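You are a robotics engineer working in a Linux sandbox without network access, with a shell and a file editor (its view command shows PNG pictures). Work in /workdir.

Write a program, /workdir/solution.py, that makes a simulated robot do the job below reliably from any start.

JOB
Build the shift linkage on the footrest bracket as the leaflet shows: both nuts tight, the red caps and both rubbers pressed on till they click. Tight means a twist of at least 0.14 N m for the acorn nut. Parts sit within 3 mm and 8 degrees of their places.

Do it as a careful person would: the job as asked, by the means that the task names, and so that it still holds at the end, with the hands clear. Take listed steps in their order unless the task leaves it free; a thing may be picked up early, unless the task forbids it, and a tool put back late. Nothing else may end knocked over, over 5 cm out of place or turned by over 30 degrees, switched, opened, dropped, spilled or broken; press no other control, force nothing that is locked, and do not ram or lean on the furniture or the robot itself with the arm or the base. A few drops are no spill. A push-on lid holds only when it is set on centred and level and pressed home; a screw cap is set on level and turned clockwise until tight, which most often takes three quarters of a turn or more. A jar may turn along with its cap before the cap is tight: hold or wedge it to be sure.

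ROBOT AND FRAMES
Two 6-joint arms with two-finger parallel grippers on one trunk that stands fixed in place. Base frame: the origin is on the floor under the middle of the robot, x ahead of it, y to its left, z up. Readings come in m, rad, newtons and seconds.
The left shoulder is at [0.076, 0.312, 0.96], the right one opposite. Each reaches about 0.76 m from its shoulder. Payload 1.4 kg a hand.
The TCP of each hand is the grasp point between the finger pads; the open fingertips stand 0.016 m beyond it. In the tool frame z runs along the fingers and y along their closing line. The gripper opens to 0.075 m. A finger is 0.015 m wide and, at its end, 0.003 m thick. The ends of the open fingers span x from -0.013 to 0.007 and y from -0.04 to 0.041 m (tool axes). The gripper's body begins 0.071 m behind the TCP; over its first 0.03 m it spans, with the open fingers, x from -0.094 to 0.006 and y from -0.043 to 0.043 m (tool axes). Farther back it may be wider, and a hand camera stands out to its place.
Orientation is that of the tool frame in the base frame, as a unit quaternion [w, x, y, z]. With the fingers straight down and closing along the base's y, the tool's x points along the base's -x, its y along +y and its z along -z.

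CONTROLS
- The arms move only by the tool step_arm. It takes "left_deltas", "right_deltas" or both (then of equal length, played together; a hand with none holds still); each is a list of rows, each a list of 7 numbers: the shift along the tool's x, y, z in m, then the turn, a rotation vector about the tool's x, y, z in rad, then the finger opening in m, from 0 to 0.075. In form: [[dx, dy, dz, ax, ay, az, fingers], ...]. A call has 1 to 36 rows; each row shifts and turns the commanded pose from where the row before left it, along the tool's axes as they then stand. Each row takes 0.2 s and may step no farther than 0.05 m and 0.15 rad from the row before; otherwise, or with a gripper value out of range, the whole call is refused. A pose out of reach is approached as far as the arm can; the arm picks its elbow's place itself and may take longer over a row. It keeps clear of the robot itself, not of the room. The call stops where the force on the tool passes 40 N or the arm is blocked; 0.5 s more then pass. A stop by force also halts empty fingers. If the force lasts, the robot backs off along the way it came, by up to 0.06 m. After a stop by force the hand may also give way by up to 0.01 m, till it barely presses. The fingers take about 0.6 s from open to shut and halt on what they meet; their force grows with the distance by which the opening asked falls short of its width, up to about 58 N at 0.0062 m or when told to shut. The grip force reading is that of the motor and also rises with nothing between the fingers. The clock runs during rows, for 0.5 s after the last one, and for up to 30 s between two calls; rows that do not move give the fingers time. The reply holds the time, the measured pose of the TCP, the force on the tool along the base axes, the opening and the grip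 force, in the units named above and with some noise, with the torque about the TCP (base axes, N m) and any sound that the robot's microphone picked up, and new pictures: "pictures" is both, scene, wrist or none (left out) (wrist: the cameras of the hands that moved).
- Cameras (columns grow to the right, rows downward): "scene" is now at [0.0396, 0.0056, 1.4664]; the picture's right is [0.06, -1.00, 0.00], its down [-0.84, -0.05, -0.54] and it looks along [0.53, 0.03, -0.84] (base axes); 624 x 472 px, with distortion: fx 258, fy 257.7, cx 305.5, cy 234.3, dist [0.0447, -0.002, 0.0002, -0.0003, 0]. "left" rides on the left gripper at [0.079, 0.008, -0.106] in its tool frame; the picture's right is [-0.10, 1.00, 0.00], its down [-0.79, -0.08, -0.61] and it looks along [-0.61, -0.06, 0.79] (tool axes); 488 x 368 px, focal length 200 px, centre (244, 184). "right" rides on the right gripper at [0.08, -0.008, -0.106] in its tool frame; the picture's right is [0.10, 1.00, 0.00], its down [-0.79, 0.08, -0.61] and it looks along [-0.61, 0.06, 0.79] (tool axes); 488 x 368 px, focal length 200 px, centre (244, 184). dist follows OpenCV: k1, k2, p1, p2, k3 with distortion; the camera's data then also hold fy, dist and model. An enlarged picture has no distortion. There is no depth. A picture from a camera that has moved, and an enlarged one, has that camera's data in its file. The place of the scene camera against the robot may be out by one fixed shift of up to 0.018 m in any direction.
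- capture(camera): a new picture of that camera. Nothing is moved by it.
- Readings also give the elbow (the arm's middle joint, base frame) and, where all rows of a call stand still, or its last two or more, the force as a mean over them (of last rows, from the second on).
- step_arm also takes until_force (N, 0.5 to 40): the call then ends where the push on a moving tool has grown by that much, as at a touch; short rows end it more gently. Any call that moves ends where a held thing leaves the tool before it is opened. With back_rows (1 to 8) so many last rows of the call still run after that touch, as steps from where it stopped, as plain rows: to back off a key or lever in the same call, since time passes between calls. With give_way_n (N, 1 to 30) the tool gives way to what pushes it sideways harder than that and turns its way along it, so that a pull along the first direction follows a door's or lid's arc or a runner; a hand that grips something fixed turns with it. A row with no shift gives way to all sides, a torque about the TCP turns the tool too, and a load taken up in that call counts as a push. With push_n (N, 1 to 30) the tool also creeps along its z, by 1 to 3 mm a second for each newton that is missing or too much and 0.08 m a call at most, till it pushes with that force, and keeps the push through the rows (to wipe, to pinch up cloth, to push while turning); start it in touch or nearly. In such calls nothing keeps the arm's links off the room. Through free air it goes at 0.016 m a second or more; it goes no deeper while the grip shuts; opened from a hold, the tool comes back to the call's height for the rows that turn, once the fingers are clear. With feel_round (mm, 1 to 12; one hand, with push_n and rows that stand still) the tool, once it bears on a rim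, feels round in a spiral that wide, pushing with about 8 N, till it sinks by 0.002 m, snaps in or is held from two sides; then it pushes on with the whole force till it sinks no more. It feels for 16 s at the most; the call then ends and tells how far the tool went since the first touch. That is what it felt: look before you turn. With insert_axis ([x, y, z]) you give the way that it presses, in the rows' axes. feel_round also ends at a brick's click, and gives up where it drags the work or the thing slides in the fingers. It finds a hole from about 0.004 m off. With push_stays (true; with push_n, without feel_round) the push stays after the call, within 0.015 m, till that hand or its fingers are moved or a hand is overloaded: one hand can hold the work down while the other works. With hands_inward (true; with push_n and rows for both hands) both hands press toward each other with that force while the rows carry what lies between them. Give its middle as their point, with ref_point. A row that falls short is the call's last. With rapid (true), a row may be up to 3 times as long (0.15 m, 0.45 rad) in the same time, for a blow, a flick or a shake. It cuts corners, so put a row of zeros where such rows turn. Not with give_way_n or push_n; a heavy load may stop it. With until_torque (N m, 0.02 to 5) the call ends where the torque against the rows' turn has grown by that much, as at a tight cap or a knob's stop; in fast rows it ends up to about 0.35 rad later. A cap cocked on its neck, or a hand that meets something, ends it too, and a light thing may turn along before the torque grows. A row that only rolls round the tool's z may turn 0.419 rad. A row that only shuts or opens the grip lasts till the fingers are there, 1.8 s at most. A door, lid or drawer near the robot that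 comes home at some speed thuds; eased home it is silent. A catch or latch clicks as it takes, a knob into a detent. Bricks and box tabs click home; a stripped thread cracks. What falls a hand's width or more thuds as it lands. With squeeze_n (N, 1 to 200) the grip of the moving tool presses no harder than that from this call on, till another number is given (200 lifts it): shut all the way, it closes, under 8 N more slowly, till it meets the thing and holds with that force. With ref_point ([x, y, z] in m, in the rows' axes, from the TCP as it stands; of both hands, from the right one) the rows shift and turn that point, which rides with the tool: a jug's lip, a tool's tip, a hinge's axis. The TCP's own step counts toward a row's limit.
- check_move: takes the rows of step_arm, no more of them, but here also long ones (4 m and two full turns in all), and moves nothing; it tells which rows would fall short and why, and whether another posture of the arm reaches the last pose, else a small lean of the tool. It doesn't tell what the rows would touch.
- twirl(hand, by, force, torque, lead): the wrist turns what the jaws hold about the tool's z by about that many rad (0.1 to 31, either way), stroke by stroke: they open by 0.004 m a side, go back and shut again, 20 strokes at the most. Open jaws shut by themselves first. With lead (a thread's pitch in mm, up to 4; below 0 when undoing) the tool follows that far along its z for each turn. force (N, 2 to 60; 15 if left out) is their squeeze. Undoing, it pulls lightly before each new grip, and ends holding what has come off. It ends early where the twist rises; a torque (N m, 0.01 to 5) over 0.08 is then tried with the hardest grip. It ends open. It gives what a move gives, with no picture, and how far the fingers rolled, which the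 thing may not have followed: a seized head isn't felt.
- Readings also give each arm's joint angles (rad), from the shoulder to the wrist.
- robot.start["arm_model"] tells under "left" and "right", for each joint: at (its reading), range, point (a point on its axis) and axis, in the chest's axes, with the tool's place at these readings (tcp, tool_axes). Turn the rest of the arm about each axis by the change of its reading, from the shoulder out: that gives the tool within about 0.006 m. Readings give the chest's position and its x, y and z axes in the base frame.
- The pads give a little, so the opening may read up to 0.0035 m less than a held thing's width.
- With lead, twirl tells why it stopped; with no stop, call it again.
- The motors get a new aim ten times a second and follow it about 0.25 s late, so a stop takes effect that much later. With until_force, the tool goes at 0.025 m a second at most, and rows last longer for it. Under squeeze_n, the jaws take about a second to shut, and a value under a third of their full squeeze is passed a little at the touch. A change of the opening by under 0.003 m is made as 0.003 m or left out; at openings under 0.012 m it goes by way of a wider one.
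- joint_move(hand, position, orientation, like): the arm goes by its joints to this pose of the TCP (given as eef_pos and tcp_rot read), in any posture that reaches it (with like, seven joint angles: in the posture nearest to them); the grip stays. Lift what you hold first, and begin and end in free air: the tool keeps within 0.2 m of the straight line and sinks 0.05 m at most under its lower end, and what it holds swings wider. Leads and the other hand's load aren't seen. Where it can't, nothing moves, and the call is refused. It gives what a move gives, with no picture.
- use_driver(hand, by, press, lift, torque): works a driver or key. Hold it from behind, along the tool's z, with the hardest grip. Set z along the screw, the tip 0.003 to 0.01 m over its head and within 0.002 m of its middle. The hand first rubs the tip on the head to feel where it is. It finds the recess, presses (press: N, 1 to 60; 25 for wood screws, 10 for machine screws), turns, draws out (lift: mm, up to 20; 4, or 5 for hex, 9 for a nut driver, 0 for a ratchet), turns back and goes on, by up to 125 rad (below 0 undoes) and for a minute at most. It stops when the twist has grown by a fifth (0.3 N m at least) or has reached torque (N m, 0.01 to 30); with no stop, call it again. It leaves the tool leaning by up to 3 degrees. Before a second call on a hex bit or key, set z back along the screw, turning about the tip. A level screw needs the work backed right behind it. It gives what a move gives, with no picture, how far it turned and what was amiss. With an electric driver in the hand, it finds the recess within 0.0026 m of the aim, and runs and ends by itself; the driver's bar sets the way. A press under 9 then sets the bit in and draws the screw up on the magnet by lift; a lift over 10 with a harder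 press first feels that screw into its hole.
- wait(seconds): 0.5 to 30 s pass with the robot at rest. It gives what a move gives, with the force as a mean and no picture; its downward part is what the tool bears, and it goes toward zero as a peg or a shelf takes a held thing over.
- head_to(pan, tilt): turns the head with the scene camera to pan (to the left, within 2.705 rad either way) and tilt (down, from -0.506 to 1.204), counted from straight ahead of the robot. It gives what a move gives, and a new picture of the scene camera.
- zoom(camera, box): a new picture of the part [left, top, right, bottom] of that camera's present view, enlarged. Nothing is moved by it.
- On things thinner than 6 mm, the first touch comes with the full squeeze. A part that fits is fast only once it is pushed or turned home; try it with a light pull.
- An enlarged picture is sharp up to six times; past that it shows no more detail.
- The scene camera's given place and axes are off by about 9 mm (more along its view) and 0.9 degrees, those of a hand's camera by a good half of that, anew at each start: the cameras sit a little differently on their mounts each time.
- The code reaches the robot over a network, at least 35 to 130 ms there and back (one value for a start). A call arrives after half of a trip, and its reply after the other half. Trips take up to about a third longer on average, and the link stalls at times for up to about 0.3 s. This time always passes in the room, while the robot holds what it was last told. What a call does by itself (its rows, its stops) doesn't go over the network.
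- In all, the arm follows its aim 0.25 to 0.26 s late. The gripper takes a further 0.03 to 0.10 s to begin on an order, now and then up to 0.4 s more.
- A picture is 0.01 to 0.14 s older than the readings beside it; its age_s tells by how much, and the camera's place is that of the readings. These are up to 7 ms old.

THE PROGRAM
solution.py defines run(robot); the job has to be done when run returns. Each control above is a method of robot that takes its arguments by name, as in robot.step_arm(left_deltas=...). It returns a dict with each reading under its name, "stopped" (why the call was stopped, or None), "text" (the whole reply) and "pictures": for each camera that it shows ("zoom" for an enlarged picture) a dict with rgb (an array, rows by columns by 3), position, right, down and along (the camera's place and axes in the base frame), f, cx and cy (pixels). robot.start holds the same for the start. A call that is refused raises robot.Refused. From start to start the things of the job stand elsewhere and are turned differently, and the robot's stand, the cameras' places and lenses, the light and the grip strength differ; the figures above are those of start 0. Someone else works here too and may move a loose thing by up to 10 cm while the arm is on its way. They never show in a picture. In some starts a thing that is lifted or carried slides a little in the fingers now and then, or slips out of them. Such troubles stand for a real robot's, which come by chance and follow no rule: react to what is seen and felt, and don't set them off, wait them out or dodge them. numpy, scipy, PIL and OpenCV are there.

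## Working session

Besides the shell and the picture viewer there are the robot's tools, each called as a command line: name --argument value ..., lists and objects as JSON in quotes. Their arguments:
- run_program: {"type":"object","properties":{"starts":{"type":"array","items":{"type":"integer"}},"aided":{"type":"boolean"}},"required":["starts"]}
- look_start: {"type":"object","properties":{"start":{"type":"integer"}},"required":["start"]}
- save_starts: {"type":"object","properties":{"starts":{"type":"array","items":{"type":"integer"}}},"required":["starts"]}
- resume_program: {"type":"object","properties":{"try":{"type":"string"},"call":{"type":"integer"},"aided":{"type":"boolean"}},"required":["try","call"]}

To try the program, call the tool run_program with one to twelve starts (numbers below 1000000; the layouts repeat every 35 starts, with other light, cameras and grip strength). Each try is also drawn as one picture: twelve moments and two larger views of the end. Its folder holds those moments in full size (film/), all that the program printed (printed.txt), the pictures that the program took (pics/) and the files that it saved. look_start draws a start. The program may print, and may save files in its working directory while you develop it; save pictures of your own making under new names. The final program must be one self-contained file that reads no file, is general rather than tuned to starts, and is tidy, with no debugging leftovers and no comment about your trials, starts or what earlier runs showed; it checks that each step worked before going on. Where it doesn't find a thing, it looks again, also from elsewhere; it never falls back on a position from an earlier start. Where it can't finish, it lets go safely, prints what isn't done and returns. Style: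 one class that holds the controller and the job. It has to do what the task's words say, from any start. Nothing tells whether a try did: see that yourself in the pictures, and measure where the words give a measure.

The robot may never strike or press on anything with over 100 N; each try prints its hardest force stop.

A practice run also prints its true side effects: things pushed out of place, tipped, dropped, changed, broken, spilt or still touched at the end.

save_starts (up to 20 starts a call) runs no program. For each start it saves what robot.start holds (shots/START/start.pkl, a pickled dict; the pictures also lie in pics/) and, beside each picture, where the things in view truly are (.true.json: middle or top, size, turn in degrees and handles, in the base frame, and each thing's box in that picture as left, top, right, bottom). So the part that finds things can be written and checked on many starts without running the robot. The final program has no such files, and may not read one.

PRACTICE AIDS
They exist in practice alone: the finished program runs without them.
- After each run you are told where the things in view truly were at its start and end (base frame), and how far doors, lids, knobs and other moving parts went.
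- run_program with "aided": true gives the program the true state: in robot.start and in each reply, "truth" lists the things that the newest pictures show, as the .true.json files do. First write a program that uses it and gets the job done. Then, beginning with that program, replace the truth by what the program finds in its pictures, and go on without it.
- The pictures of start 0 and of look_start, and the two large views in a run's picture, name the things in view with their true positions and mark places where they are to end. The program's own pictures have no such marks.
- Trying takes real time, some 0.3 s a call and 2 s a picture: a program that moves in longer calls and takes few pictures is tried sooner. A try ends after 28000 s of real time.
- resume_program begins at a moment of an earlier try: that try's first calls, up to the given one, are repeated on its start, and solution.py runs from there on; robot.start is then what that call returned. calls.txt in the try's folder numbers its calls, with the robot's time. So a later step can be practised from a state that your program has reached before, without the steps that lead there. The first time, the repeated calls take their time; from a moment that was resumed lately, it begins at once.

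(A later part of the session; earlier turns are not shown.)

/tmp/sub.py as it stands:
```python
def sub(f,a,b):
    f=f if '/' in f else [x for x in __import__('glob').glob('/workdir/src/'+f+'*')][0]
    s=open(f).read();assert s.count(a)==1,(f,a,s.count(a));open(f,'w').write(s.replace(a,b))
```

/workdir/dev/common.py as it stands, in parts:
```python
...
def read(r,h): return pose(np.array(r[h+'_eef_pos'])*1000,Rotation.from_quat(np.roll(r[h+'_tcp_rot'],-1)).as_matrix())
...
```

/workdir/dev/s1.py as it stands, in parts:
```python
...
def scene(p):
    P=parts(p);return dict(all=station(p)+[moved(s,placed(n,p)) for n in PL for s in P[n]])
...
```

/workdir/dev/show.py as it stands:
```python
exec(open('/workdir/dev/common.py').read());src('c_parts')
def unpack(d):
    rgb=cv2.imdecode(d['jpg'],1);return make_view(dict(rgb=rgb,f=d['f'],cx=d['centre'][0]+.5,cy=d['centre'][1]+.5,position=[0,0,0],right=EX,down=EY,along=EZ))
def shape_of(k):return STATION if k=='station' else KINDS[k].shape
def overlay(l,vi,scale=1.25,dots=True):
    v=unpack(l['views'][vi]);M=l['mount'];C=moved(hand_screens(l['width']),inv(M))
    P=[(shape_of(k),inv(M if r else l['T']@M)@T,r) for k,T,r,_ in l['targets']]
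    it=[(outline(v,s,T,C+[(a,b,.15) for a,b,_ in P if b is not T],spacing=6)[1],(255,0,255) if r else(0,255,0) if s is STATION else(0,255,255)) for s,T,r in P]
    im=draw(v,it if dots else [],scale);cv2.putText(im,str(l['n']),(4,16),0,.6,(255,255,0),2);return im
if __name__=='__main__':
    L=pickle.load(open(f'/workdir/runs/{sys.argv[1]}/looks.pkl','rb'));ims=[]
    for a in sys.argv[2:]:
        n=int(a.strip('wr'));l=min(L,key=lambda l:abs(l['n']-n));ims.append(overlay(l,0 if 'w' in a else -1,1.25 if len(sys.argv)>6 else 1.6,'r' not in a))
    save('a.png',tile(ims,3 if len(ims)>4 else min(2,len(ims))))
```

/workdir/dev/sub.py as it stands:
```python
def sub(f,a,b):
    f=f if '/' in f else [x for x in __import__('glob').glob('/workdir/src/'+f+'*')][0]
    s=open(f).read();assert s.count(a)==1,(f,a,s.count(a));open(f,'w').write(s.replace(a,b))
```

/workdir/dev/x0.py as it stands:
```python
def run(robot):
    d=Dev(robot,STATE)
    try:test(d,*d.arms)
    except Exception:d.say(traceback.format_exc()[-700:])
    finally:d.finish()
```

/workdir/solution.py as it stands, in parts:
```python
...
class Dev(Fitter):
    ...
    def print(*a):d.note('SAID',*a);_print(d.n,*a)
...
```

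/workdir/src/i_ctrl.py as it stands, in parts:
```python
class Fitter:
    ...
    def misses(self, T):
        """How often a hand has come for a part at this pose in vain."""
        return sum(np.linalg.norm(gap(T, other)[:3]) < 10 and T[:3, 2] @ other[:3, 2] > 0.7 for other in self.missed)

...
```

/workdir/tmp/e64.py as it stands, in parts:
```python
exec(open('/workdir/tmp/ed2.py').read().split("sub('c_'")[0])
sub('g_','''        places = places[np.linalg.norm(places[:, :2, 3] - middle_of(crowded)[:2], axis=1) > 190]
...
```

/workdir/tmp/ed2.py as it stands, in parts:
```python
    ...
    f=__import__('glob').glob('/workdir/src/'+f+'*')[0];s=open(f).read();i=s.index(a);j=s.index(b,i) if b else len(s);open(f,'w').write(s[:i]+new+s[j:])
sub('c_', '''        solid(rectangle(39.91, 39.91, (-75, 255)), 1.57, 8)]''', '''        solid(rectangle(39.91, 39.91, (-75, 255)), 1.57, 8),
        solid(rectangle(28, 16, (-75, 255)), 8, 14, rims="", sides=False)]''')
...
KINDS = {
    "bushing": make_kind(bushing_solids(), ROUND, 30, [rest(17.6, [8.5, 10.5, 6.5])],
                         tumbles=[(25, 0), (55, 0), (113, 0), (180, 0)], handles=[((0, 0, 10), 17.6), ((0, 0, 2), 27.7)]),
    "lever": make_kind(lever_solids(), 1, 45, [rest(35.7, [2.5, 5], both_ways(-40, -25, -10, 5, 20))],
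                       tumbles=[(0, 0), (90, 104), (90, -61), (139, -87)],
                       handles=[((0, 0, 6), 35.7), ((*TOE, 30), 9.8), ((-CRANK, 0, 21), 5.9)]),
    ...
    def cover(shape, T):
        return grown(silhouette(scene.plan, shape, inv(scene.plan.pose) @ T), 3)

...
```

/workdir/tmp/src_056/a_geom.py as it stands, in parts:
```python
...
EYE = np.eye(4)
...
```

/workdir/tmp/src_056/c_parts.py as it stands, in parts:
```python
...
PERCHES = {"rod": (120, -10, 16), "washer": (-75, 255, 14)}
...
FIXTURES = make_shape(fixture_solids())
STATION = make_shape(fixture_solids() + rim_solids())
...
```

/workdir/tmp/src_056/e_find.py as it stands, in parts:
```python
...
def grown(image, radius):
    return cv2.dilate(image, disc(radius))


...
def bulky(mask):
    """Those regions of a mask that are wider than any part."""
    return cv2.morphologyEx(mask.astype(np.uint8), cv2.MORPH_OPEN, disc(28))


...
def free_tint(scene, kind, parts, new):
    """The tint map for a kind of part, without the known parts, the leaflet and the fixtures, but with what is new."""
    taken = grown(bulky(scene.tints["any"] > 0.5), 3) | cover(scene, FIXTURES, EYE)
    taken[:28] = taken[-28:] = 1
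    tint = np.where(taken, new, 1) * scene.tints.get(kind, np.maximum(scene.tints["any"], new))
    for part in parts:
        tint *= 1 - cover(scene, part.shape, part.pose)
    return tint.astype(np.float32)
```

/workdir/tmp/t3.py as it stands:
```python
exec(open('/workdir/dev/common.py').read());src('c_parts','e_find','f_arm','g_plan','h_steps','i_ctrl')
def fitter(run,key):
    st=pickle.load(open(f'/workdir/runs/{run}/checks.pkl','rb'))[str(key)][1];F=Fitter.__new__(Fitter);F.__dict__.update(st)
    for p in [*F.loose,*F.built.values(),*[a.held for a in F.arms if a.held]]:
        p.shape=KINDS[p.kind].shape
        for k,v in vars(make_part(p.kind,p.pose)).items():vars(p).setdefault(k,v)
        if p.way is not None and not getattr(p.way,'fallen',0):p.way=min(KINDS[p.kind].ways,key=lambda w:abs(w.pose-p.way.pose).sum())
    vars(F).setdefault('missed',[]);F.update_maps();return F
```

```bash
cd /workdir; grep -n "def survey" -A75 src/i_ctrl.py; cat tmp/q38.py; cat tmp/q32.py; cat tmp/q35.py
```

```text
162:    def survey(self):
163-        """Finds the loose parts with the head camera, first where they were last seen."""
164-        for arm in self.arms:
165-            self.park(arm)
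166-        scene = overview(self.head_views(), self.head)
167-        self.clutter, self.first_scene = clutter_map(scene), self.first_scene or scene
168-        if "lever" in self.built:
169-            find_heading(scene, self.built["lever"], np.arange(0, 360, 3) * DEG, self.built.values())
170-        if "shift arm" in self.built and "rod" not in self.built:
171-            find_heading(scene, self.built["shift arm"], np.arange(-6, 7, 1.5) * DEG, self.built.values())
172-        perched = [make_part(kind, pose(spot), KINDS[kind].ways[0]) for kind, spot in PERCHES.items()]
173-        known, self.loose, rivals = self.loose + perched, [], []
174-        for part in known:
175-            if part.kind in self.unseen() and (part.way.lying or not part.way.fallen):
176-                before = part.merit
177-                rate(part, scene, scene.tints.get(part.kind, scene.tints["any"]))
178-                if part.merit > max(before - 0.25, 0.7):
179-                    (rivals if part.kind in self.troubled and KINDS[part.kind].tumbles else self.loose).append(part)
180-        for kind in self.unseen():
181-            self.seek(scene, kind, rivals, novelty(scene, self.first_scene))
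182-        self.update_maps()
183-
184-    def unseen(self):
185-        """The kinds of the parts that are neither built in nor found."""
186-        kinds = [step.kind for step in STEPS if step.name not in self.built]
187-        for part in self.loose:
188-            kinds.remove(part.kind)
189-        return sorted(kinds, key=SEARCH_ORDER.index)
190-
191-    def seek(self, scene, kind, rivals, new):
192-        """Adds the likeliest part of a kind. After trouble with that kind, it may lie anyhow and on anything."""
193-        troubled, others = kind in self.troubled, [*self.loose, *self.built.values()]
194-        tint = free_tint(scene, kind, others, new * troubled)
195-        likely = candidates(scene.plan, tint, kind, KINDS[kind].ways, 21)
196-        parts = likely[:9]
197-        for way in KINDS[kind].tumbles if troubled else ():
198-            parts += candidates(scene.plan, tint * (grown(cv2.medianBlur(new, 5), 12) > 0.25), kind, [way], 6)
199-        ground = terrain(others) if troubled else None
200-        for part in parts:
201-            rate(part, scene, tint, ground)
202-        for part in likely[9:] if all(part.merit < 1.15 for part in parts) else ():
203-            rate(part, scene, tint, ground)
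204-            parts.append(part)
205-        rivals = [part for part in rivals if part.kind == kind
206-                  and all(np.linalg.norm(middle_of(part) - middle_of(other)) > 12 for other in self.loose)]
207-        best = max(rivals + parts, default=None, key=lambda part: part.merit - 0.3 * self.misses(part.pose))
208-        if best and best.merit > (0.7 if troubled else 0.8):
209-            if best.way.fallen:
210-                best.way = fallen_way(KINDS[kind], best.pose)
211-            self.loose.append(best)
212-
213-    def visit(self, arm, stances):
214-        """Takes an arm to those of some stances, given for the left hand, that it can reach on its own side."""
215-        for spot, yaw, lean in stances:
216-            T = pose(np.multiply(spot, [1, arm.side, 1])) @ downward(yaw * arm.side, lean)
217-            if np.isfinite(stance_cost(arm, self.maps, T[None], 75, 0)).all():
218-                arm.opening = 75
219-                try:
220-                    self.travel(arm, T)
221-                except RuntimeError as trouble:
222-                    print(trouble)
223-                else:
224-                    yield
225-
226-    def find(self, kind):
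227-        """The loose parts of a kind; where the head sees none, the hands look from over the tray."""
228-        def found():
229-            return [part for part in self.loose if part.kind == kind]
230-
231-        self.survey()
232-        for arm in self.arms:
233-            for _ in self.visit(arm, () if found() else LOOKOUTS):
234-                self.look(arm, close=False)
235-                wide, camera = self.picture(arm.hand), true_pose(arm) @ arm.mount
236-                scene = overview([wide, *self.close_views(arm.hand, wide, camera, 500)], camera)
237-                self.seek(scene, kind, [], np.zeros_like(scene.tints["any"]))
__name__='x';exec(open('/workdir/dev/ff.py').read());exec(open('/workdir/tmp/t3.py').read().split('\n',1)[1])
for f in sorted(glob.glob('/workdir/runs/056*/heads.pkl')):
    H=pickle.load(open(f,'rb'));o=[];first=overview([unpack(v) for v in H[1]['views']],H[1]['head'])
    for h in ([h for h in H if 'shaft nut' in h['built'] and 'rod' not in h['built']][0],H[-1]):
        sc=overview([unpack(v) for v in h['views']],h['head']);s=''
        for kind,spot in PERCHES.items():
            p=make_part(kind,pose(spot),KINDS[kind].ways[0]);rate(p,sc,sc.tints['any']);s+=f" {kind}{'-' if kind in h['built'] else '+'}{p.merit:.2f}"
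        o.append(s)
    others=[make_part(k,T) for k,T in h['built'].values()];tint=free_tint(sc,'rod',others,novelty(sc,first));P=candidates(sc.plan,tint,'rod',KINDS['rod'].ways,6);g=terrain(others)
    for p in P:rate(p,sc,tint,g)
    print(f[14:25],*o,[(round(p.merit,2),*middle_of(p)[:2].round().astype(int).tolist()) for p in sorted(P,key=lambda p:-p.merit)[:2]],flush=True)
__name__='x';exec(open('/workdir/dev/ff.py').read());exec(open('/workdir/tmp/t3.py').read().split('\n',1)[1])
SEARCH_ORDER[-2:]=['washer','nut']
for r in sys.argv[1:]:
    H=pickle.load(open(f'/workdir/runs/{r}/heads.pkl','rb'));h=H[0];F=setup(h,h);F.troubled=set();t0=time.time();F.survey();o=[]
    T=truth_parts(h['things'],h['S'])
    for p in F.loose:
        e=min(np.linalg.norm(middle_of(t)-middle_of(p)) for t in T if t.kind==p.kind);o.append(f"{p.kind[:3]} {p.merit:.2f}"+(f'({e:.0f}mm)' if e>3 else ''))
    print(r,f'{time.time()-t0:.0f}s',F.unseen(),*o,flush=True)
__name__='x';exec(open('/workdir/dev/ff.py').read());exec(open('/workdir/tmp/t3.py').read().split('\n',1)[1])
import resource;M=lambda:round(resource.getrusage(0).ru_maxrss/1e3)
print(M(),'MB')
for a in sys.argv[1:]:
  run,key,name=a.split(':');F=fitter(run,key);step=[s for s in STEPS if s.name==name][0];part=[p for p in F.loose if p.kind==step.kind][0];t0=time.time();print(M(),'MB')
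  for k in range(3):
    F.update_maps(without=[part]);plan=plan_step(F.arms,F.maps,part,step,F.seat(step))
    if plan:print('plan',plan.total);break
    try:p,plan=F.make_room(part,step,F.seat(step))
    except RuntimeError as e:print(e);break
    print(a,f'{time.time()-t0:.0f}s',p.kind,round(plan.cost,2),plan.arm.hand,'z',plan.pick[:3,2],'x',plan.pick[:3,0],'goal',plan.goal[:3,3],M(),'MB');p.pose=plan.goal
```

```bash
cd /workdir; grep -n "STATION\b\|FIXTURES =\|PERCHES =\|^TRAY" src/*.py | head -20; grep -n "def misses" -B1 -A8 src/i_ctrl.py; grep -n "def give_up" -A22 src/i_ctrl.py; grep -n "PERCHES" src/*.py
```

```text
src/c_parts.py:7:TRAY = (-125, 175, -330, 330)
src/c_parts.py:9:PERCHES = {"rod": (120, -10, 16), "washer": (-75, 255, 14)}
src/c_parts.py:111:FIXTURES = make_shape(fixture_solids())
src/c_parts.py:112:STATION = make_shape(fixture_solids() + rim_solids())
src/i_ctrl.py:139:            station = target(STATION, EYE)
src/i_ctrl.py:158:        self.head, _ = match(views, self.head, spread(20, 0.03), EYE, [target(STATION, EYE)],
src/i_ctrl.py:246:        things = [(STATION, EYE), (KEEP_OUT, EYE)] + [(part.shape, part.pose) for part in parts]
src/i_ctrl.py:281:        station = target(STATION, EYE)
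src/i_ctrl.py:292:            covers = moved(screens, inv(arm.mount)) + [(STATION, inv(camera), 0.15)]
358-
359:    def misses(self, T):
360-        """How often a hand has come for a part at this pose in vain."""
361-        return sum(np.linalg.norm(gap(T, other)[:3]) < 10 and T[:3, 2] @ other[:3, 2] > 0.7 for other in self.missed)
362-
363-    def forget(self, part):
364-        self.loose = [other for other in self.loose if other is not part]
365-
366-    def give_up(self, part, T):
367-        """Forgets a part that could not be taken at T, so that it is searched for afresh."""
366:    def give_up(self, part, T):
367-        """Forgets a part that could not be taken at T, so that it is searched for afresh."""
368-        self.forget(part)
369-        self.missed.append(T)
370-
371-    def pick(self, part, plan):
372-        arm, grip = plan.arm, inv(part.pose) @ plan.pick
373-        arm.opening = plan.opening
374-        self.update_maps()
375-        self.approach(arm, part, grip)
376-        arm.opening = 0
377-        self.stand(arm, 3, squeeze_n=KINDS[part.kind].squeeze)
378-        if abs(self.width(arm) - plan.width + 1) > 4:
379-            shun(part.way, grip)
380-            self.forget(part)
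381-            self.open_hand(arm, max(plan.opening, self.width(arm) + 6))
382-            self.back_off(arm, 45)
383-            raise RuntimeError(f"the fingers did not shut on the {part.kind}")
384-        before = part.pose
385-        self.look(arm, part)
386-        seen = inv(true_pose(arm)) @ (part.pose if np.linalg.norm(gap(before, part.pose)[:3]) < 4.5 else before)
387-        spin = turn(EZ, heading(grip @ seen) * (KINDS[part.kind].symmetry == 1))
388-        offset = (seen[:3, 3] - inv(grip)[:3, 3]) * [1, 0, 1]
src/c_parts.py:9:PERCHES = {"rod": (120, -10, 16), "washer": (-75, 255, 14)}
src/c_parts.py:113:KEEP_OUT = make_shape([solid(rectangle(28, 16, PERCHES["washer"][:2]), 14, 17)])  # lest the fingers turn that rest
src/i_ctrl.py:172:        perched = [make_part(kind, pose(spot), KINDS[kind].ways[0]) for kind, spot in PERCHES.items()]
src/i_ctrl.py:717:                and other.kind not in PERCHES and not other.way.fallen]
```

```bash
cd /workdir; sed -n 560,814p src/i_ctrl.py
```

```text
            self.guide(arm, partial(drawn_back, plan.pick, distance), tolerance)
        arm.opening = 0
        self.stand(arm, 3, squeeze_n=kind.squeeze)
        for _ in range(4):
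            lever.astray = LEVER_ASTRAY
            self.look(arm)
            angle = wrap(heading(goal) - heading(lever.pose))
            if abs(angle) < 0.7 * DEG:
                break
            self.swing(arm, lever.pose[:3, 3], angle)
            lever.pose = goal
        self.relax(arm)
        self.open_hand(arm, plan.opening)
        self.back_off(arm, 45)

    def hook_on(self, arm, step, flip):
        """Lowers the rod aslant onto the lever's pin, and then its other eye onto the shift arm's pin."""
        def pin(part, height):
            return np.r_[apply(part.pose, [-CRANK, 0, 0])[:2], 42 + height]

        def first(height):
            return rod_pose(pin(lever, height), pin(crank, height + 11)) @ turn(EZ, flip)

        def second(height):
            return rod_pose(pin(crank, height), pin(lever, min(height, hooked))) @ turn(EZ, flip + np.pi)

        def enter(force):
            return self.feed(arm, rod, track, hooked, False, 2.5, (1, force + 2))

        rod, lever, crank, hooked = arm.held, self.built["lever"], self.built["shift arm"], 9.5
        for track, end in ((first, 70), (second, -70)):
            rod.lead = apply(turn(EZ, -flip), end * EY)
            self.tap_on(arm, track, step.entry - 0.5, enter, False)
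        rod.lead = np.zeros(3)
        self.feed(arm, rod, second, 1, False, 4, (2, 10))
        seat, lever.astray, rod.doubt = second(0), LEVER_ASTRAY, HELD_DOUBT
        self.look(arm)
        ends = apply(true_pose(arm) @ rod.pose, ROD_ENDS) - apply(seat, ROD_ENDS)
        swung = lever.score > 0.3 and abs(self.lever_error()) > 8 * DEG
        if swung or (abs(ends) > (6, 6, 9)).any() or ends[:, 2].mean() > 5:
            raise RuntimeError("an eye of the rod has missed its pin")
        return seat

    def check_linkage(self):
        """With the rod on both pins, the lever stands parallel to the shift arm."""
        self.survey()
        if abs(self.lever_error()) > 8 * DEG:
            del self.built["rod"]
            raise RuntimeError("an eye of the rod is off its pin")

    def press_home(self, step):
        """Presses a part that stands on its stud with the shut fingertips until it clicks.

        One that is seen down on its seat after bearing the full push twice is home as well.
        """
        part = self.built[step.name]
        seat, length = self.seat(step), part.shape.points[:, 2].max()
        height = part.pose[2, 3] - seat[2, 3]
        self.update_maps(without=[part])
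        arm, T = plan_press(self.arms, self.maps, apply(seat, length * EZ), height + 20)
        self.update_maps()
        arm.opening = 0
        self.travel(arm, raised(T, height + 20))
        self.look(arm)
        under, track = make_part(part.kind, inv(T) @ seat), partial(self.seat, step)
        self.line_up(arm, under, track, height + 5, True)
        slid_off = self.feed(arm, under, track, -8, True, 5, (4, 36))
        part.fast = self.clicks > 0
        reached = 0 if part.fast else under.landing[2]
        part.pose = raised(aligned(part.pose, track(), True), max(reached, 0))
        self.update_maps()
        self.relax(arm)
        self.go_toward(arm, raised(true_pose(arm), 30))
        self.inspect(arm, step, track())
        if part.fast:
            return
        if reached < -2.5 and part.score < 0.2:
            del self.built[step.name]
            raise RuntimeError("it is not on its stud")
        part.presses += not slid_off and reached < 3
        part.fast = part.presses == 2
        if not part.fast:
            raise RuntimeError("no click was heard")

    def seat(self, step, height=0, flip=0):
        return raised((self.built[step.on].pose if step.on else EYE) @ step.seat @ turn(EZ, flip), height)

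    def slide_on(self, arm, step, track, free):
        """Lets the held part enter its stud, then the close fit lower down, and pushes it toward its seat."""
        def enter(force):
            pushes = (1, force) if height == step.entry else (3, force + 8)
            return self.feed(arm, part, track, height - depth, free, 2.5, pushes)

        part = arm.held
        depth, forces = (8, (1.5, 12)) if KINDS[step.kind].soft else (4, (3, 12 if step.kind in PUSH_FITS else 32))
        for height in sorted({step.entry, step.snug}, reverse=True):
            self.tap_on(arm, track, height, enter, free)
        self.feed(arm, part, track, step.short + 1, free, 7, forces)
        if step.kind not in PUSH_FITS and self.height_over(arm, part, track(0)) > step.short + 5:
            raise RuntimeError(f"the {part.kind} sticks on its way down")

    def place(self, step, plan):
        arm, part, free = plan.arm, plan.arm.held, step.turns == ROUND
        flip = heading(inv(self.seat(step)) @ plan.goal)
        flip -= wrap(flip, 2 * np.pi / step.turns)
        track = partial(self.seat, step, flip=flip)
        self.travel(arm, raised(plan.place, step.rise))
        if step.kind == "rod" or step.on == "lever":
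            self.built["lever"].astray = LEVER_ASTRAY
        if step.kind == "cap":
            self.built[step.on].doubt = SWIVEL_DOUBT
        self.look(arm)
        self.clicks, fast = 0, True
        if step.kind == "rod":
            self.leave(arm, step, self.hook_on(arm, step, flip), fast)
            self.check_linkage()
            return
        if step.kind == "nut":
            self.tap_on(arm, track, step.entry, partial(self.catch_thread, arm, step), free)
            fast = self.screw_down(arm, track(0))
        else:
            self.slide_on(arm, step, track, free)
            fast = step.kind not in PUSH_FITS or self.clicks > 0
        self.leave(arm, step, aligned(true_pose(arm) @ part.pose, track(0), free), fast)

    def leave(self, arm, step, seat, fast):
        """Lets go of a part that is on its stud, and looks whether it has stayed there."""
        height = 0 if fast else max(0, self.height_over(arm, arm.held, seat))
        part = self.built[step.name] = make_part(step.kind, raised(seat, height))
        part.fast = fast
        self.update_maps()
        self.let_go(arm, 40)
        if step.name == "pivot nut":
            lever = self.built["lever"]
            lever.pose, lever.doubt = STEPS[1].seat @ turn(EZ, heading(lever.pose)), SWIVEL_DOUBT
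        part.doubt = LOOSE_LEVER_DOUBT if step.kind == "lever" else None
        self.inspect(arm, step, seat)
        if part.score < 0.2 and step.kind not in PUSH_FITS:
            del self.built[step.name]
            raise RuntimeError("it is not on its stud")

    def inspect(self, arm, step, seat):
        """Looks how a part stands on its stud."""
        part = self.built[step.name]
        part.astray = spread((0.3, 0.3, 0.7 if part.fast else 3), (0.03, 0.03, 0.05))
        self.look(arm)
        if step.kind != "lever":
            height = 0 if part.fast else max(0, part.pose[2, 3] - seat[2, 3])
            part.pose = raised(aligned(part.pose, seat, True), height)
        self.update_maps()

    def make_room(self, part, step, seat):
        """For a part that no grip brings to its place: a neighbour in its way, or itself, and a plan to move it."""
        def distance(other, spots=(middle_of(part), seat[:3, 3])):
            return np.linalg.norm(apply(other.pose, other.shape.points)[:, None] - spots, axis=-1).min()

        near = [other for other in sorted(self.loose, key=distance) if other is not part and distance(other) < 150
                and other.kind not in PERCHES and not other.way.fallen]
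        movable = []
        for removed in [[other] for other in near] + [near] * (len(near) > 1):
            self.update_maps(without=[part, *removed])
            if plan_step(self.arms, self.maps, part, step, seat):
                movable.append(removed[0])
                break
        for other in [*movable, *(other for other in near if distance(other, [middle_of(part)]) < 60), part]:
            self.update_maps(without=[other])
            plan = None if other.way.fallen else plan_aside(self.arms, self.maps, other, other is not part and part)
            if plan:
                return other, plan
        self.give_up(part, part.pose)
        raise RuntimeError(f"no grip brings the {part.kind} to its place")

    def transfer(self, step):
        """Takes a loose part to its seat, or to a place from where a new grip gets it there."""
        parts, seat = self.find(step.kind), self.seat(step)
        if not parts:
            raise RuntimeError(f"no {step.kind} is in sight")
        if step.kind == "rod" and abs(self.lever_error()) > 2.5 * DEG and self.swings < 5:
            self.swings += 1
            self.straighten_lever()
            return
        part = min(parts, key=lambda part: (self.misses(part.pose), np.linalg.norm(part.pose[:2, 3] - seat[:2, 3])))
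        self.update_maps(without=[part])
        plan = plan_step(self.arms, self.maps, part, step, seat)
        if not plan:
            part, plan = self.make_room(part, step, seat)
        arm = plan.arm
        try:
            self.pick(part, plan)
            if plan.way is None:
                self.place(step, plan)
            else:
                self.set_down(arm, plan.goal, plan.way)
        except RuntimeError as trouble:
            if not arm.held:
                raise
            self.report(step, trouble)
            shun(part.way, inv(arm.held.grip))
            self.relax(arm)
            self.go_toward(arm, raised(true_pose(arm), 25))
            self.set_down(arm, plan.pick @ arm.held.grip, part.way)

    def report(self, step, trouble):
        print(f"{step.name}: {trouble}")
        self.troubled.add(step.kind)

    def done(self, step):
        return step.name in self.built and self.built[step.name].fast

    def carry_out(self, step):
        for _ in range(TRIES):
            try:
                self.clear_hands()
                if step.name not in self.built:
                    self.transfer(step)
                elif step.kind in PUSH_FITS:
                    self.press_home(step)
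            except RuntimeError as trouble:
                self.report(step, trouble)
            if self.done(step):
                return
        raise RuntimeError(f"the {step.name} is given up")

    def clear_hands(self):
        """Lowers what a hand still holds till it bears on something, lets go and parks both arms."""
        for arm in self.arms:
            if arm.held:
                lowest = apply(true_pose(arm) @ arm.held.pose, arm.held.shape.points)[:, 2].min()
                self.go_toward(arm, raised(true_pose(arm), -max(lowest, 1)), until_force=12)
                self.let_go(arm, 40)
            self.park(arm)

    def prepare(self):
        self.find_station()
        self.survey()
        for arm in self.arms:
            self.calibrate(arm)

    def build(self):
        self.prepare()
        for step in STEPS:
            self.carry_out(step)

    def work(self):
        for stage in (self.build, self.clear_hands):
            try:
                stage()
            except RuntimeError as trouble:
                print(trouble)
        missing = [step.name for step in STEPS if not self.done(step)]
        print("Not done: " + ", ".join(missing) if missing else "The shift linkage is built.")


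def run(robot):
    Fitter(robot).work()
```

```bash
cd /workdir; cp -r src tmp/src_pre65; cat > tmp/e65.py <<'EOF'
exec(open('/workdir/tmp/ed2.py').read().split("sub('c_'")[0])
sub('i_', """                if part.merit > max(before - 0.25, 0.7):
                    (rivals if part.kind in self.troubled and KINDS[part.kind].tumbles else self.loose).append(part)
""", """                sure = part.kind in PERCHES and part.merit > 0.82 and self.misses(part.pose) < 2
                doubtful = part.kind in self.troubled and KINDS[part.kind].tumbles and not sure
                if part.merit > max(before - 0.25, 0.7):
                    (rivals if doubtful else self.loose).append(part)
""")
sub('e_', """    taken = grown(bulky(scene.tints["any"] > 0.5), 3) | cover(scene, FIXTURES, EYE)
""", """    taken = grown(bulky(scene.tints["any"] > 0.5), 3) | cover(scene, STATION if kind == "rod" else FIXTURES, EYE)
""")
EOF
python3 tmp/e65.py; diff -r src tmp/src_pre65; (ulimit -v 1800000; OMP_NUM_THREADS=1 timeout -s KILL 200 python3 tmp/q38.py)
```

```text
diff -r src/e_find.py tmp/src_pre65/e_find.py
365c365
<     taken = grown(bulky(scene.tints["any"] > 0.5), 3) | cover(scene, STATION if kind == "rod" else FIXTURES, EYE)
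---
>     taken = grown(bulky(scene.tints["any"] > 0.5), 3) | cover(scene, FIXTURES, EYE)
diff -r src/i_ctrl.py tmp/src_pre65/i_ctrl.py
178,179d177
<                 sure = part.kind in PERCHES and part.merit > 0.82 and self.misses(part.pose) < 2
<                 doubtful = part.kind in self.troubled and KINDS[part.kind].tumbles and not sure
181c179
<                     (rivals if doubtful else self.loose).append(part)
---
>                     (rivals if part.kind in self.troubled and KINDS[part.kind].tumbles else self.loose).append(part)
056_start30  rod+0.90 washer-0.65  rod-0.66 washer-0.59 [(np.float32(0.39), 171, 220), (np.float32(0.37), 124, -17)]
056_start31  rod+1.05 washer-0.73  rod-0.66 washer-0.73 [(np.float32(0.79), -63, -18), (np.float32(0.5), 104, -6)]
056_start32  rod+1.01 washer-0.63  rod-0.61 washer-0.58 [(np.float32(0.41), 173, 222), (np.float32(0.4), 171, 219)]
056_start33  rod+0.98 washer-0.69  rod-0.64 washer-0.68 [(np.float32(0.5), 124, -9), (np.float32(0.5), 124, -10)]
056_start34  rod+0.94 washer-0.61  rod-0.63 washer-0.60 [(np.float32(0.4), 174, 216), (np.float32(0.4), 124, -12)]
056_start56  rod+0.89 washer-0.68  rod-0.61 washer-0.63 [(np.float32(0.39), 171, 207), (np.float32(0.39), 171, 206)]
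056_start57  rod+1.05 washer-0.73  rod+1.04 washer-0.68 [(np.float32(0.4), 26, 13), (np.float32(0.39), -10, -145)]
056_start60  rod+1.05 washer-0.69  rod-0.65 washer-0.62 [(np.float32(0.51), 5, 14), (np.float32(0.51), 124, -10)]
056_start61  rod+0.95 washer-0.68  rod-0.66 washer-0.63 [(np.float32(0.72), -64, -42), (np.float32(0.31), -60, -46)]
056_start63  rod+1.03 washer-0.74  rod-0.62 washer-0.57 [(np.float32(0.62), -65, -25), (np.float32(0.51), 132, -120)]
```

```bash
cd /workdir; ls runs | tail -14; cat dev/build.py; cat dev/ff.py | head -40; df -h . | tail -1
```

```text
055_start21
055_start22
056_start30
056_start31
056_start32
056_start33
056_start34
056_start56
056_start57
056_start60
056_start61
056_start63
old0
old1
import sys,glob,pickle,base64,zlib
s='\n\n\n'.join(open(f).read().strip('\n') for f in sorted(glob.glob('/workdir/src/*.py')))+'\n'
if len(sys.argv)>1:
    s+='\n\n'+open('/workdir/dev/hooks.py').read()+open('/workdir/dev/truth.py').read()
    st=None
    if len(sys.argv)>3:
        n,b=pickle.load(open(glob.glob(f'/workdir/runs/{sys.argv[2]}*/checks.pkl')[0],'rb'))[sys.argv[3]];b.get('first') or b.update(first=pickle.load(open(glob.glob(f'/workdir/runs/{sys.argv[2]}*/heads.pkl')[0],'rb'))[1]);b=pickle.dumps(b);st=base64.b64encode(zlib.compress(b)).decode();print('call',n)
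    s+=f'STATE={st!r}\n'+open(f'/workdir/dev/{sys.argv[1]}.py').read()
    if 'def run(' not in open(f'/workdir/dev/{sys.argv[1]}.py').read():s+=open('/workdir/dev/x0.py').read()
open('/workdir/solution.py','w').write(s)
# ff.py k runs: survey with every kind in trouble on the last head views
exec(open('/workdir/dev/show.py').read().split("if __name__")[0]);src('e_find','f_arm','g_plan','h_steps','i_ctrl')
exec(open('/workdir/dev/truth.py').read().split('def from_truth')[0])
def setup(h,first):
    F=Fitter.__new__(Fitter);F.head=h['head'];F.missed=[];F.built={n:make_part(k,T) for n,(k,T) in h['built'].items()};F.loose=[];F.arms=[]
    F.first_scene=overview([unpack(v) for v in first['views']],first['head']);F.head_views=lambda:[unpack(v) for v in h['views']];return F
SEARCH_ORDER[-2:]=['nut','washer']
if __name__=='__main__':
  for r in sys.argv[2:][int(sys.argv[1])::2]:
    r,_,k=r.partition(':');H=pickle.load(open(f'/workdir/runs/{r}/heads.pkl','rb'));h=H[int(k or -1)];F=setup(h,H[0]);F.troubled=set(KINDS);t0=time.time()
    R=[];_rate=rate
    def rate(p,*a):_rate(p,*a);R.append((p.kind,p.merit,p.way.fallen,middle_of(p),np.arccos(p.pose[2,2])/DEG))
    F.survey();rate=_rate;o=[]
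    for p in F.loose:
        c=apply(p.pose,(p.shape.points.max(0)+p.shape.points.min(0))/2)
        t=min([t for t in h['things'] if NAMES.get(t['name'])==p.kind],key=lambda t:np.linalg.norm(np.array(t['centre'])*1000-h['S']-c));e=c-np.array(t['centre'])*1000+h['S']
        tilt=np.arccos(np.clip(p.pose[2,2],-1,1))/DEG;other=max([(m,a) for k,m,f,x,a in R if k==p.kind and abs(a-tilt)>20 and np.linalg.norm(x-middle_of(p))<30],default=(0,0))
        o.append(f"{p.kind[:3]} {p.merit:.2f} t{tilt:.0f}/{t['tilt']} vs {other[0]:.2f} t{other[1]:.0f}"+(f' e{e.round().astype(int).tolist()}' if np.linalg.norm(e)>2.5 else ''))
    print(r,f'{time.time()-t0:.0f}s',F.unseen(),'|'.join(x for x in o if x[:3] not in('peg','toe')),flush=True)
/dev/vda        252G   11G   71G  14% /
```

```bash
cd /workdir; python3 dev/build.py; awk 'length>120' solution.py; python3 -m py_compile solution.py; wc solution.py; grep -c "^class " solution.py; grep -n "^class \|open(\|pickle\|import " solution.py; python3 -m pyflakes solution.py 2>&1 | head; (ulimit -v 1800000; OMP_NUM_THREADS=1 timeout -s KILL 100 python3 tmp/q32.py 056_start57 056_start31); cp solution.py tmp/solution_057.py; rm -rf runs/*/pics; ps aux --sort=-rss | head -5
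```

```text
  2317  13734 113090 solution.py
1
6:import re
7:from functools import partial
8:from itertools import product
9:from types import SimpleNamespace as Record
11:import cv2
12:import numpy as np
13:from scipy.spatial.transform import Rotation
1502:class Fitter:
python3.13: No module named pyflakes
USER       PID %CPU %MEM    VSZ   RSS TTY      STAT START   TIME COMMAND
root         1  0.4  0.3  65104 13324 ?        S<Ll  2026   9:17 /process_api --firecracker-init --addr 0.0.0.0:2024 --max-ws-buffer-size 32768 --block-local-connections --log-vsock-port 5002 --control-vsock-port 5001 --listen-vsock-port 2024 --tcp-readiness-only --auth-required
agent     2768  0.0  0.1   7112  4232 ?        R    09:18   0:00 ps aux --sort=-rss
agent     2769  0.0  0.0   7696  3236 ?        S    09:18   0:00 head -5
Traceback (most recent call last):
  File "/workdir/tmp/q32.py", line 7, in <module>
    e=min(np.linalg.norm(middle_of(t)-middle_of(p)) for t in T if t.kind==p.kind);o.append(f"{p.kind[:3]} {p.merit:.2f}"+(f'({e:.0f}mm)' if e>3 else ''))
ValueError: min() iterable argument is empty
```

```bash
cd /workdir; python3 - <<'EOF'
import ast,re,builtins
s=open('solution.py').read();t=ast.parse(s)
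defs=[n.name for n in ast.walk(t) if isinstance(n,(ast.FunctionDef,ast.ClassDef))]
for n in t.body:
    if isinstance(n,ast.Assign):
        for x in n.targets:
            defs+=[y.id for y in ast.walk(x) if isinstance(y,ast.Name)]
print('unused',[d for d in defs if len(re.findall(r'\b'+d+r'\b',s))<2])
stored={n.id for n in ast.walk(t) if isinstance(n,ast.Name) and isinstance(n.ctx,ast.Store)}|{a.arg for n in ast.walk(t) if isinstance(n,ast.arguments) for a in n.args+n.kwonlyargs+[x for x in (n.vararg,n.kwarg) if x]}|set(defs)|set(dir(builtins))|{(a.asname or a.name) for n in ast.walk(t) if isinstance(n,(ast.Import,ast.ImportFrom)) for a in n.names}|{n.name for n in ast.walk(t) if isinstance(n,ast.ExceptHandler)}
print('undefined',{n.id for n in ast.walk(t) if isinstance(n,ast.Name)}-stored)
meth={n.name for n in ast.walk(t) if isinstance(n,ast.FunctionDef)}|{n.attr for n in ast.walk(t) if isinstance(n,ast.Attribute) and isinstance(n.ctx,ast.Store)}
print('self.',{n.attr for n in ast.walk(t) if isinstance(n,ast.Attribute) and isinstance(n.value,ast.Name) and n.value.id=='self'}-meth)
EOF
grep -n "#" solution.py | cut -c1-170; sed -n 1,30p solution.py
```

```text
unused ['__init__']
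undefined set()
self. set()
21:# ---------------------------------------------------------------- rigid motions
92:# ---------------------------------------------------------------- arm kinematics
154:# ---------------------------------------------------------------- shapes
267:# ---------------------------------------------------------------- the station, the parts, the hand
365:FINGER_LAYERS = [  # z, then the back in x and the inner and outer face in y; the front is at x = 6
379:KEEP_OUT = make_shape([solid(rectangle(28, 16, PERCHES["washer"][:2]), 14, 17)])  # lest the fingers turn that rest
565:# ---------------------------------------------------------------- matching shapes to pictures
1090:# ---------------------------------------------------------------- where an arm truly is
1092:# An arm's faults: six joint offsets, six joint sags, and a step each for base, tool and play.
1097:STIFFNESS = np.repeat((80e3, 10e3), 3)  # N mm for each rad by which a joint's aim leads its reading
1176:# ---------------------------------------------------------------- planning
1455:# ---------------------------------------------------------------- the job
1488:TAPS = [(0, 4), (0, 7), (1.2, 5), (-1.2, 5), (0, 12), (2.4, 6), (-2.4, 6)]  # shift of the aim, push in N
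1492:SPRING = 0.5  # N for each mm by which the tool is aimed into what it touches
1514:    # ------------------------------------------------------------ talking to the robot
1550:    # ------------------------------------------------------------ moving
1631:    # ------------------------------------------------------------ seeing
1827:    # ------------------------------------------------------------ handling
"""Builds the shift linkage on the footrest bracket with two arms and three cameras.

Lengths are in mm and angles in rad. Poses are 4 x 4 matrices in the work frame, which has its
origin on the tray floor under the middle of the bracket, y along the bracket and z up.
"""
import re
from functools import partial
from itertools import product
from types import SimpleNamespace as Record

import cv2
import numpy as np
from scipy.spatial.transform import Rotation

DEG = np.pi / 180
EX, EY, EZ = np.eye(3)
EYE = np.eye(4)
HANDS = ("left", "right")


# ---------------------------------------------------------------- rigid motions

def unit(v):
    return v / np.maximum(np.linalg.norm(v, axis=-1, keepdims=True), 1e-12)


def rot(vector):
    vector = np.array(vector, float)
    return Rotation.from_rotvec(vector.reshape(-1, 3)).as_matrix().reshape(*vector.shape, 3)
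```

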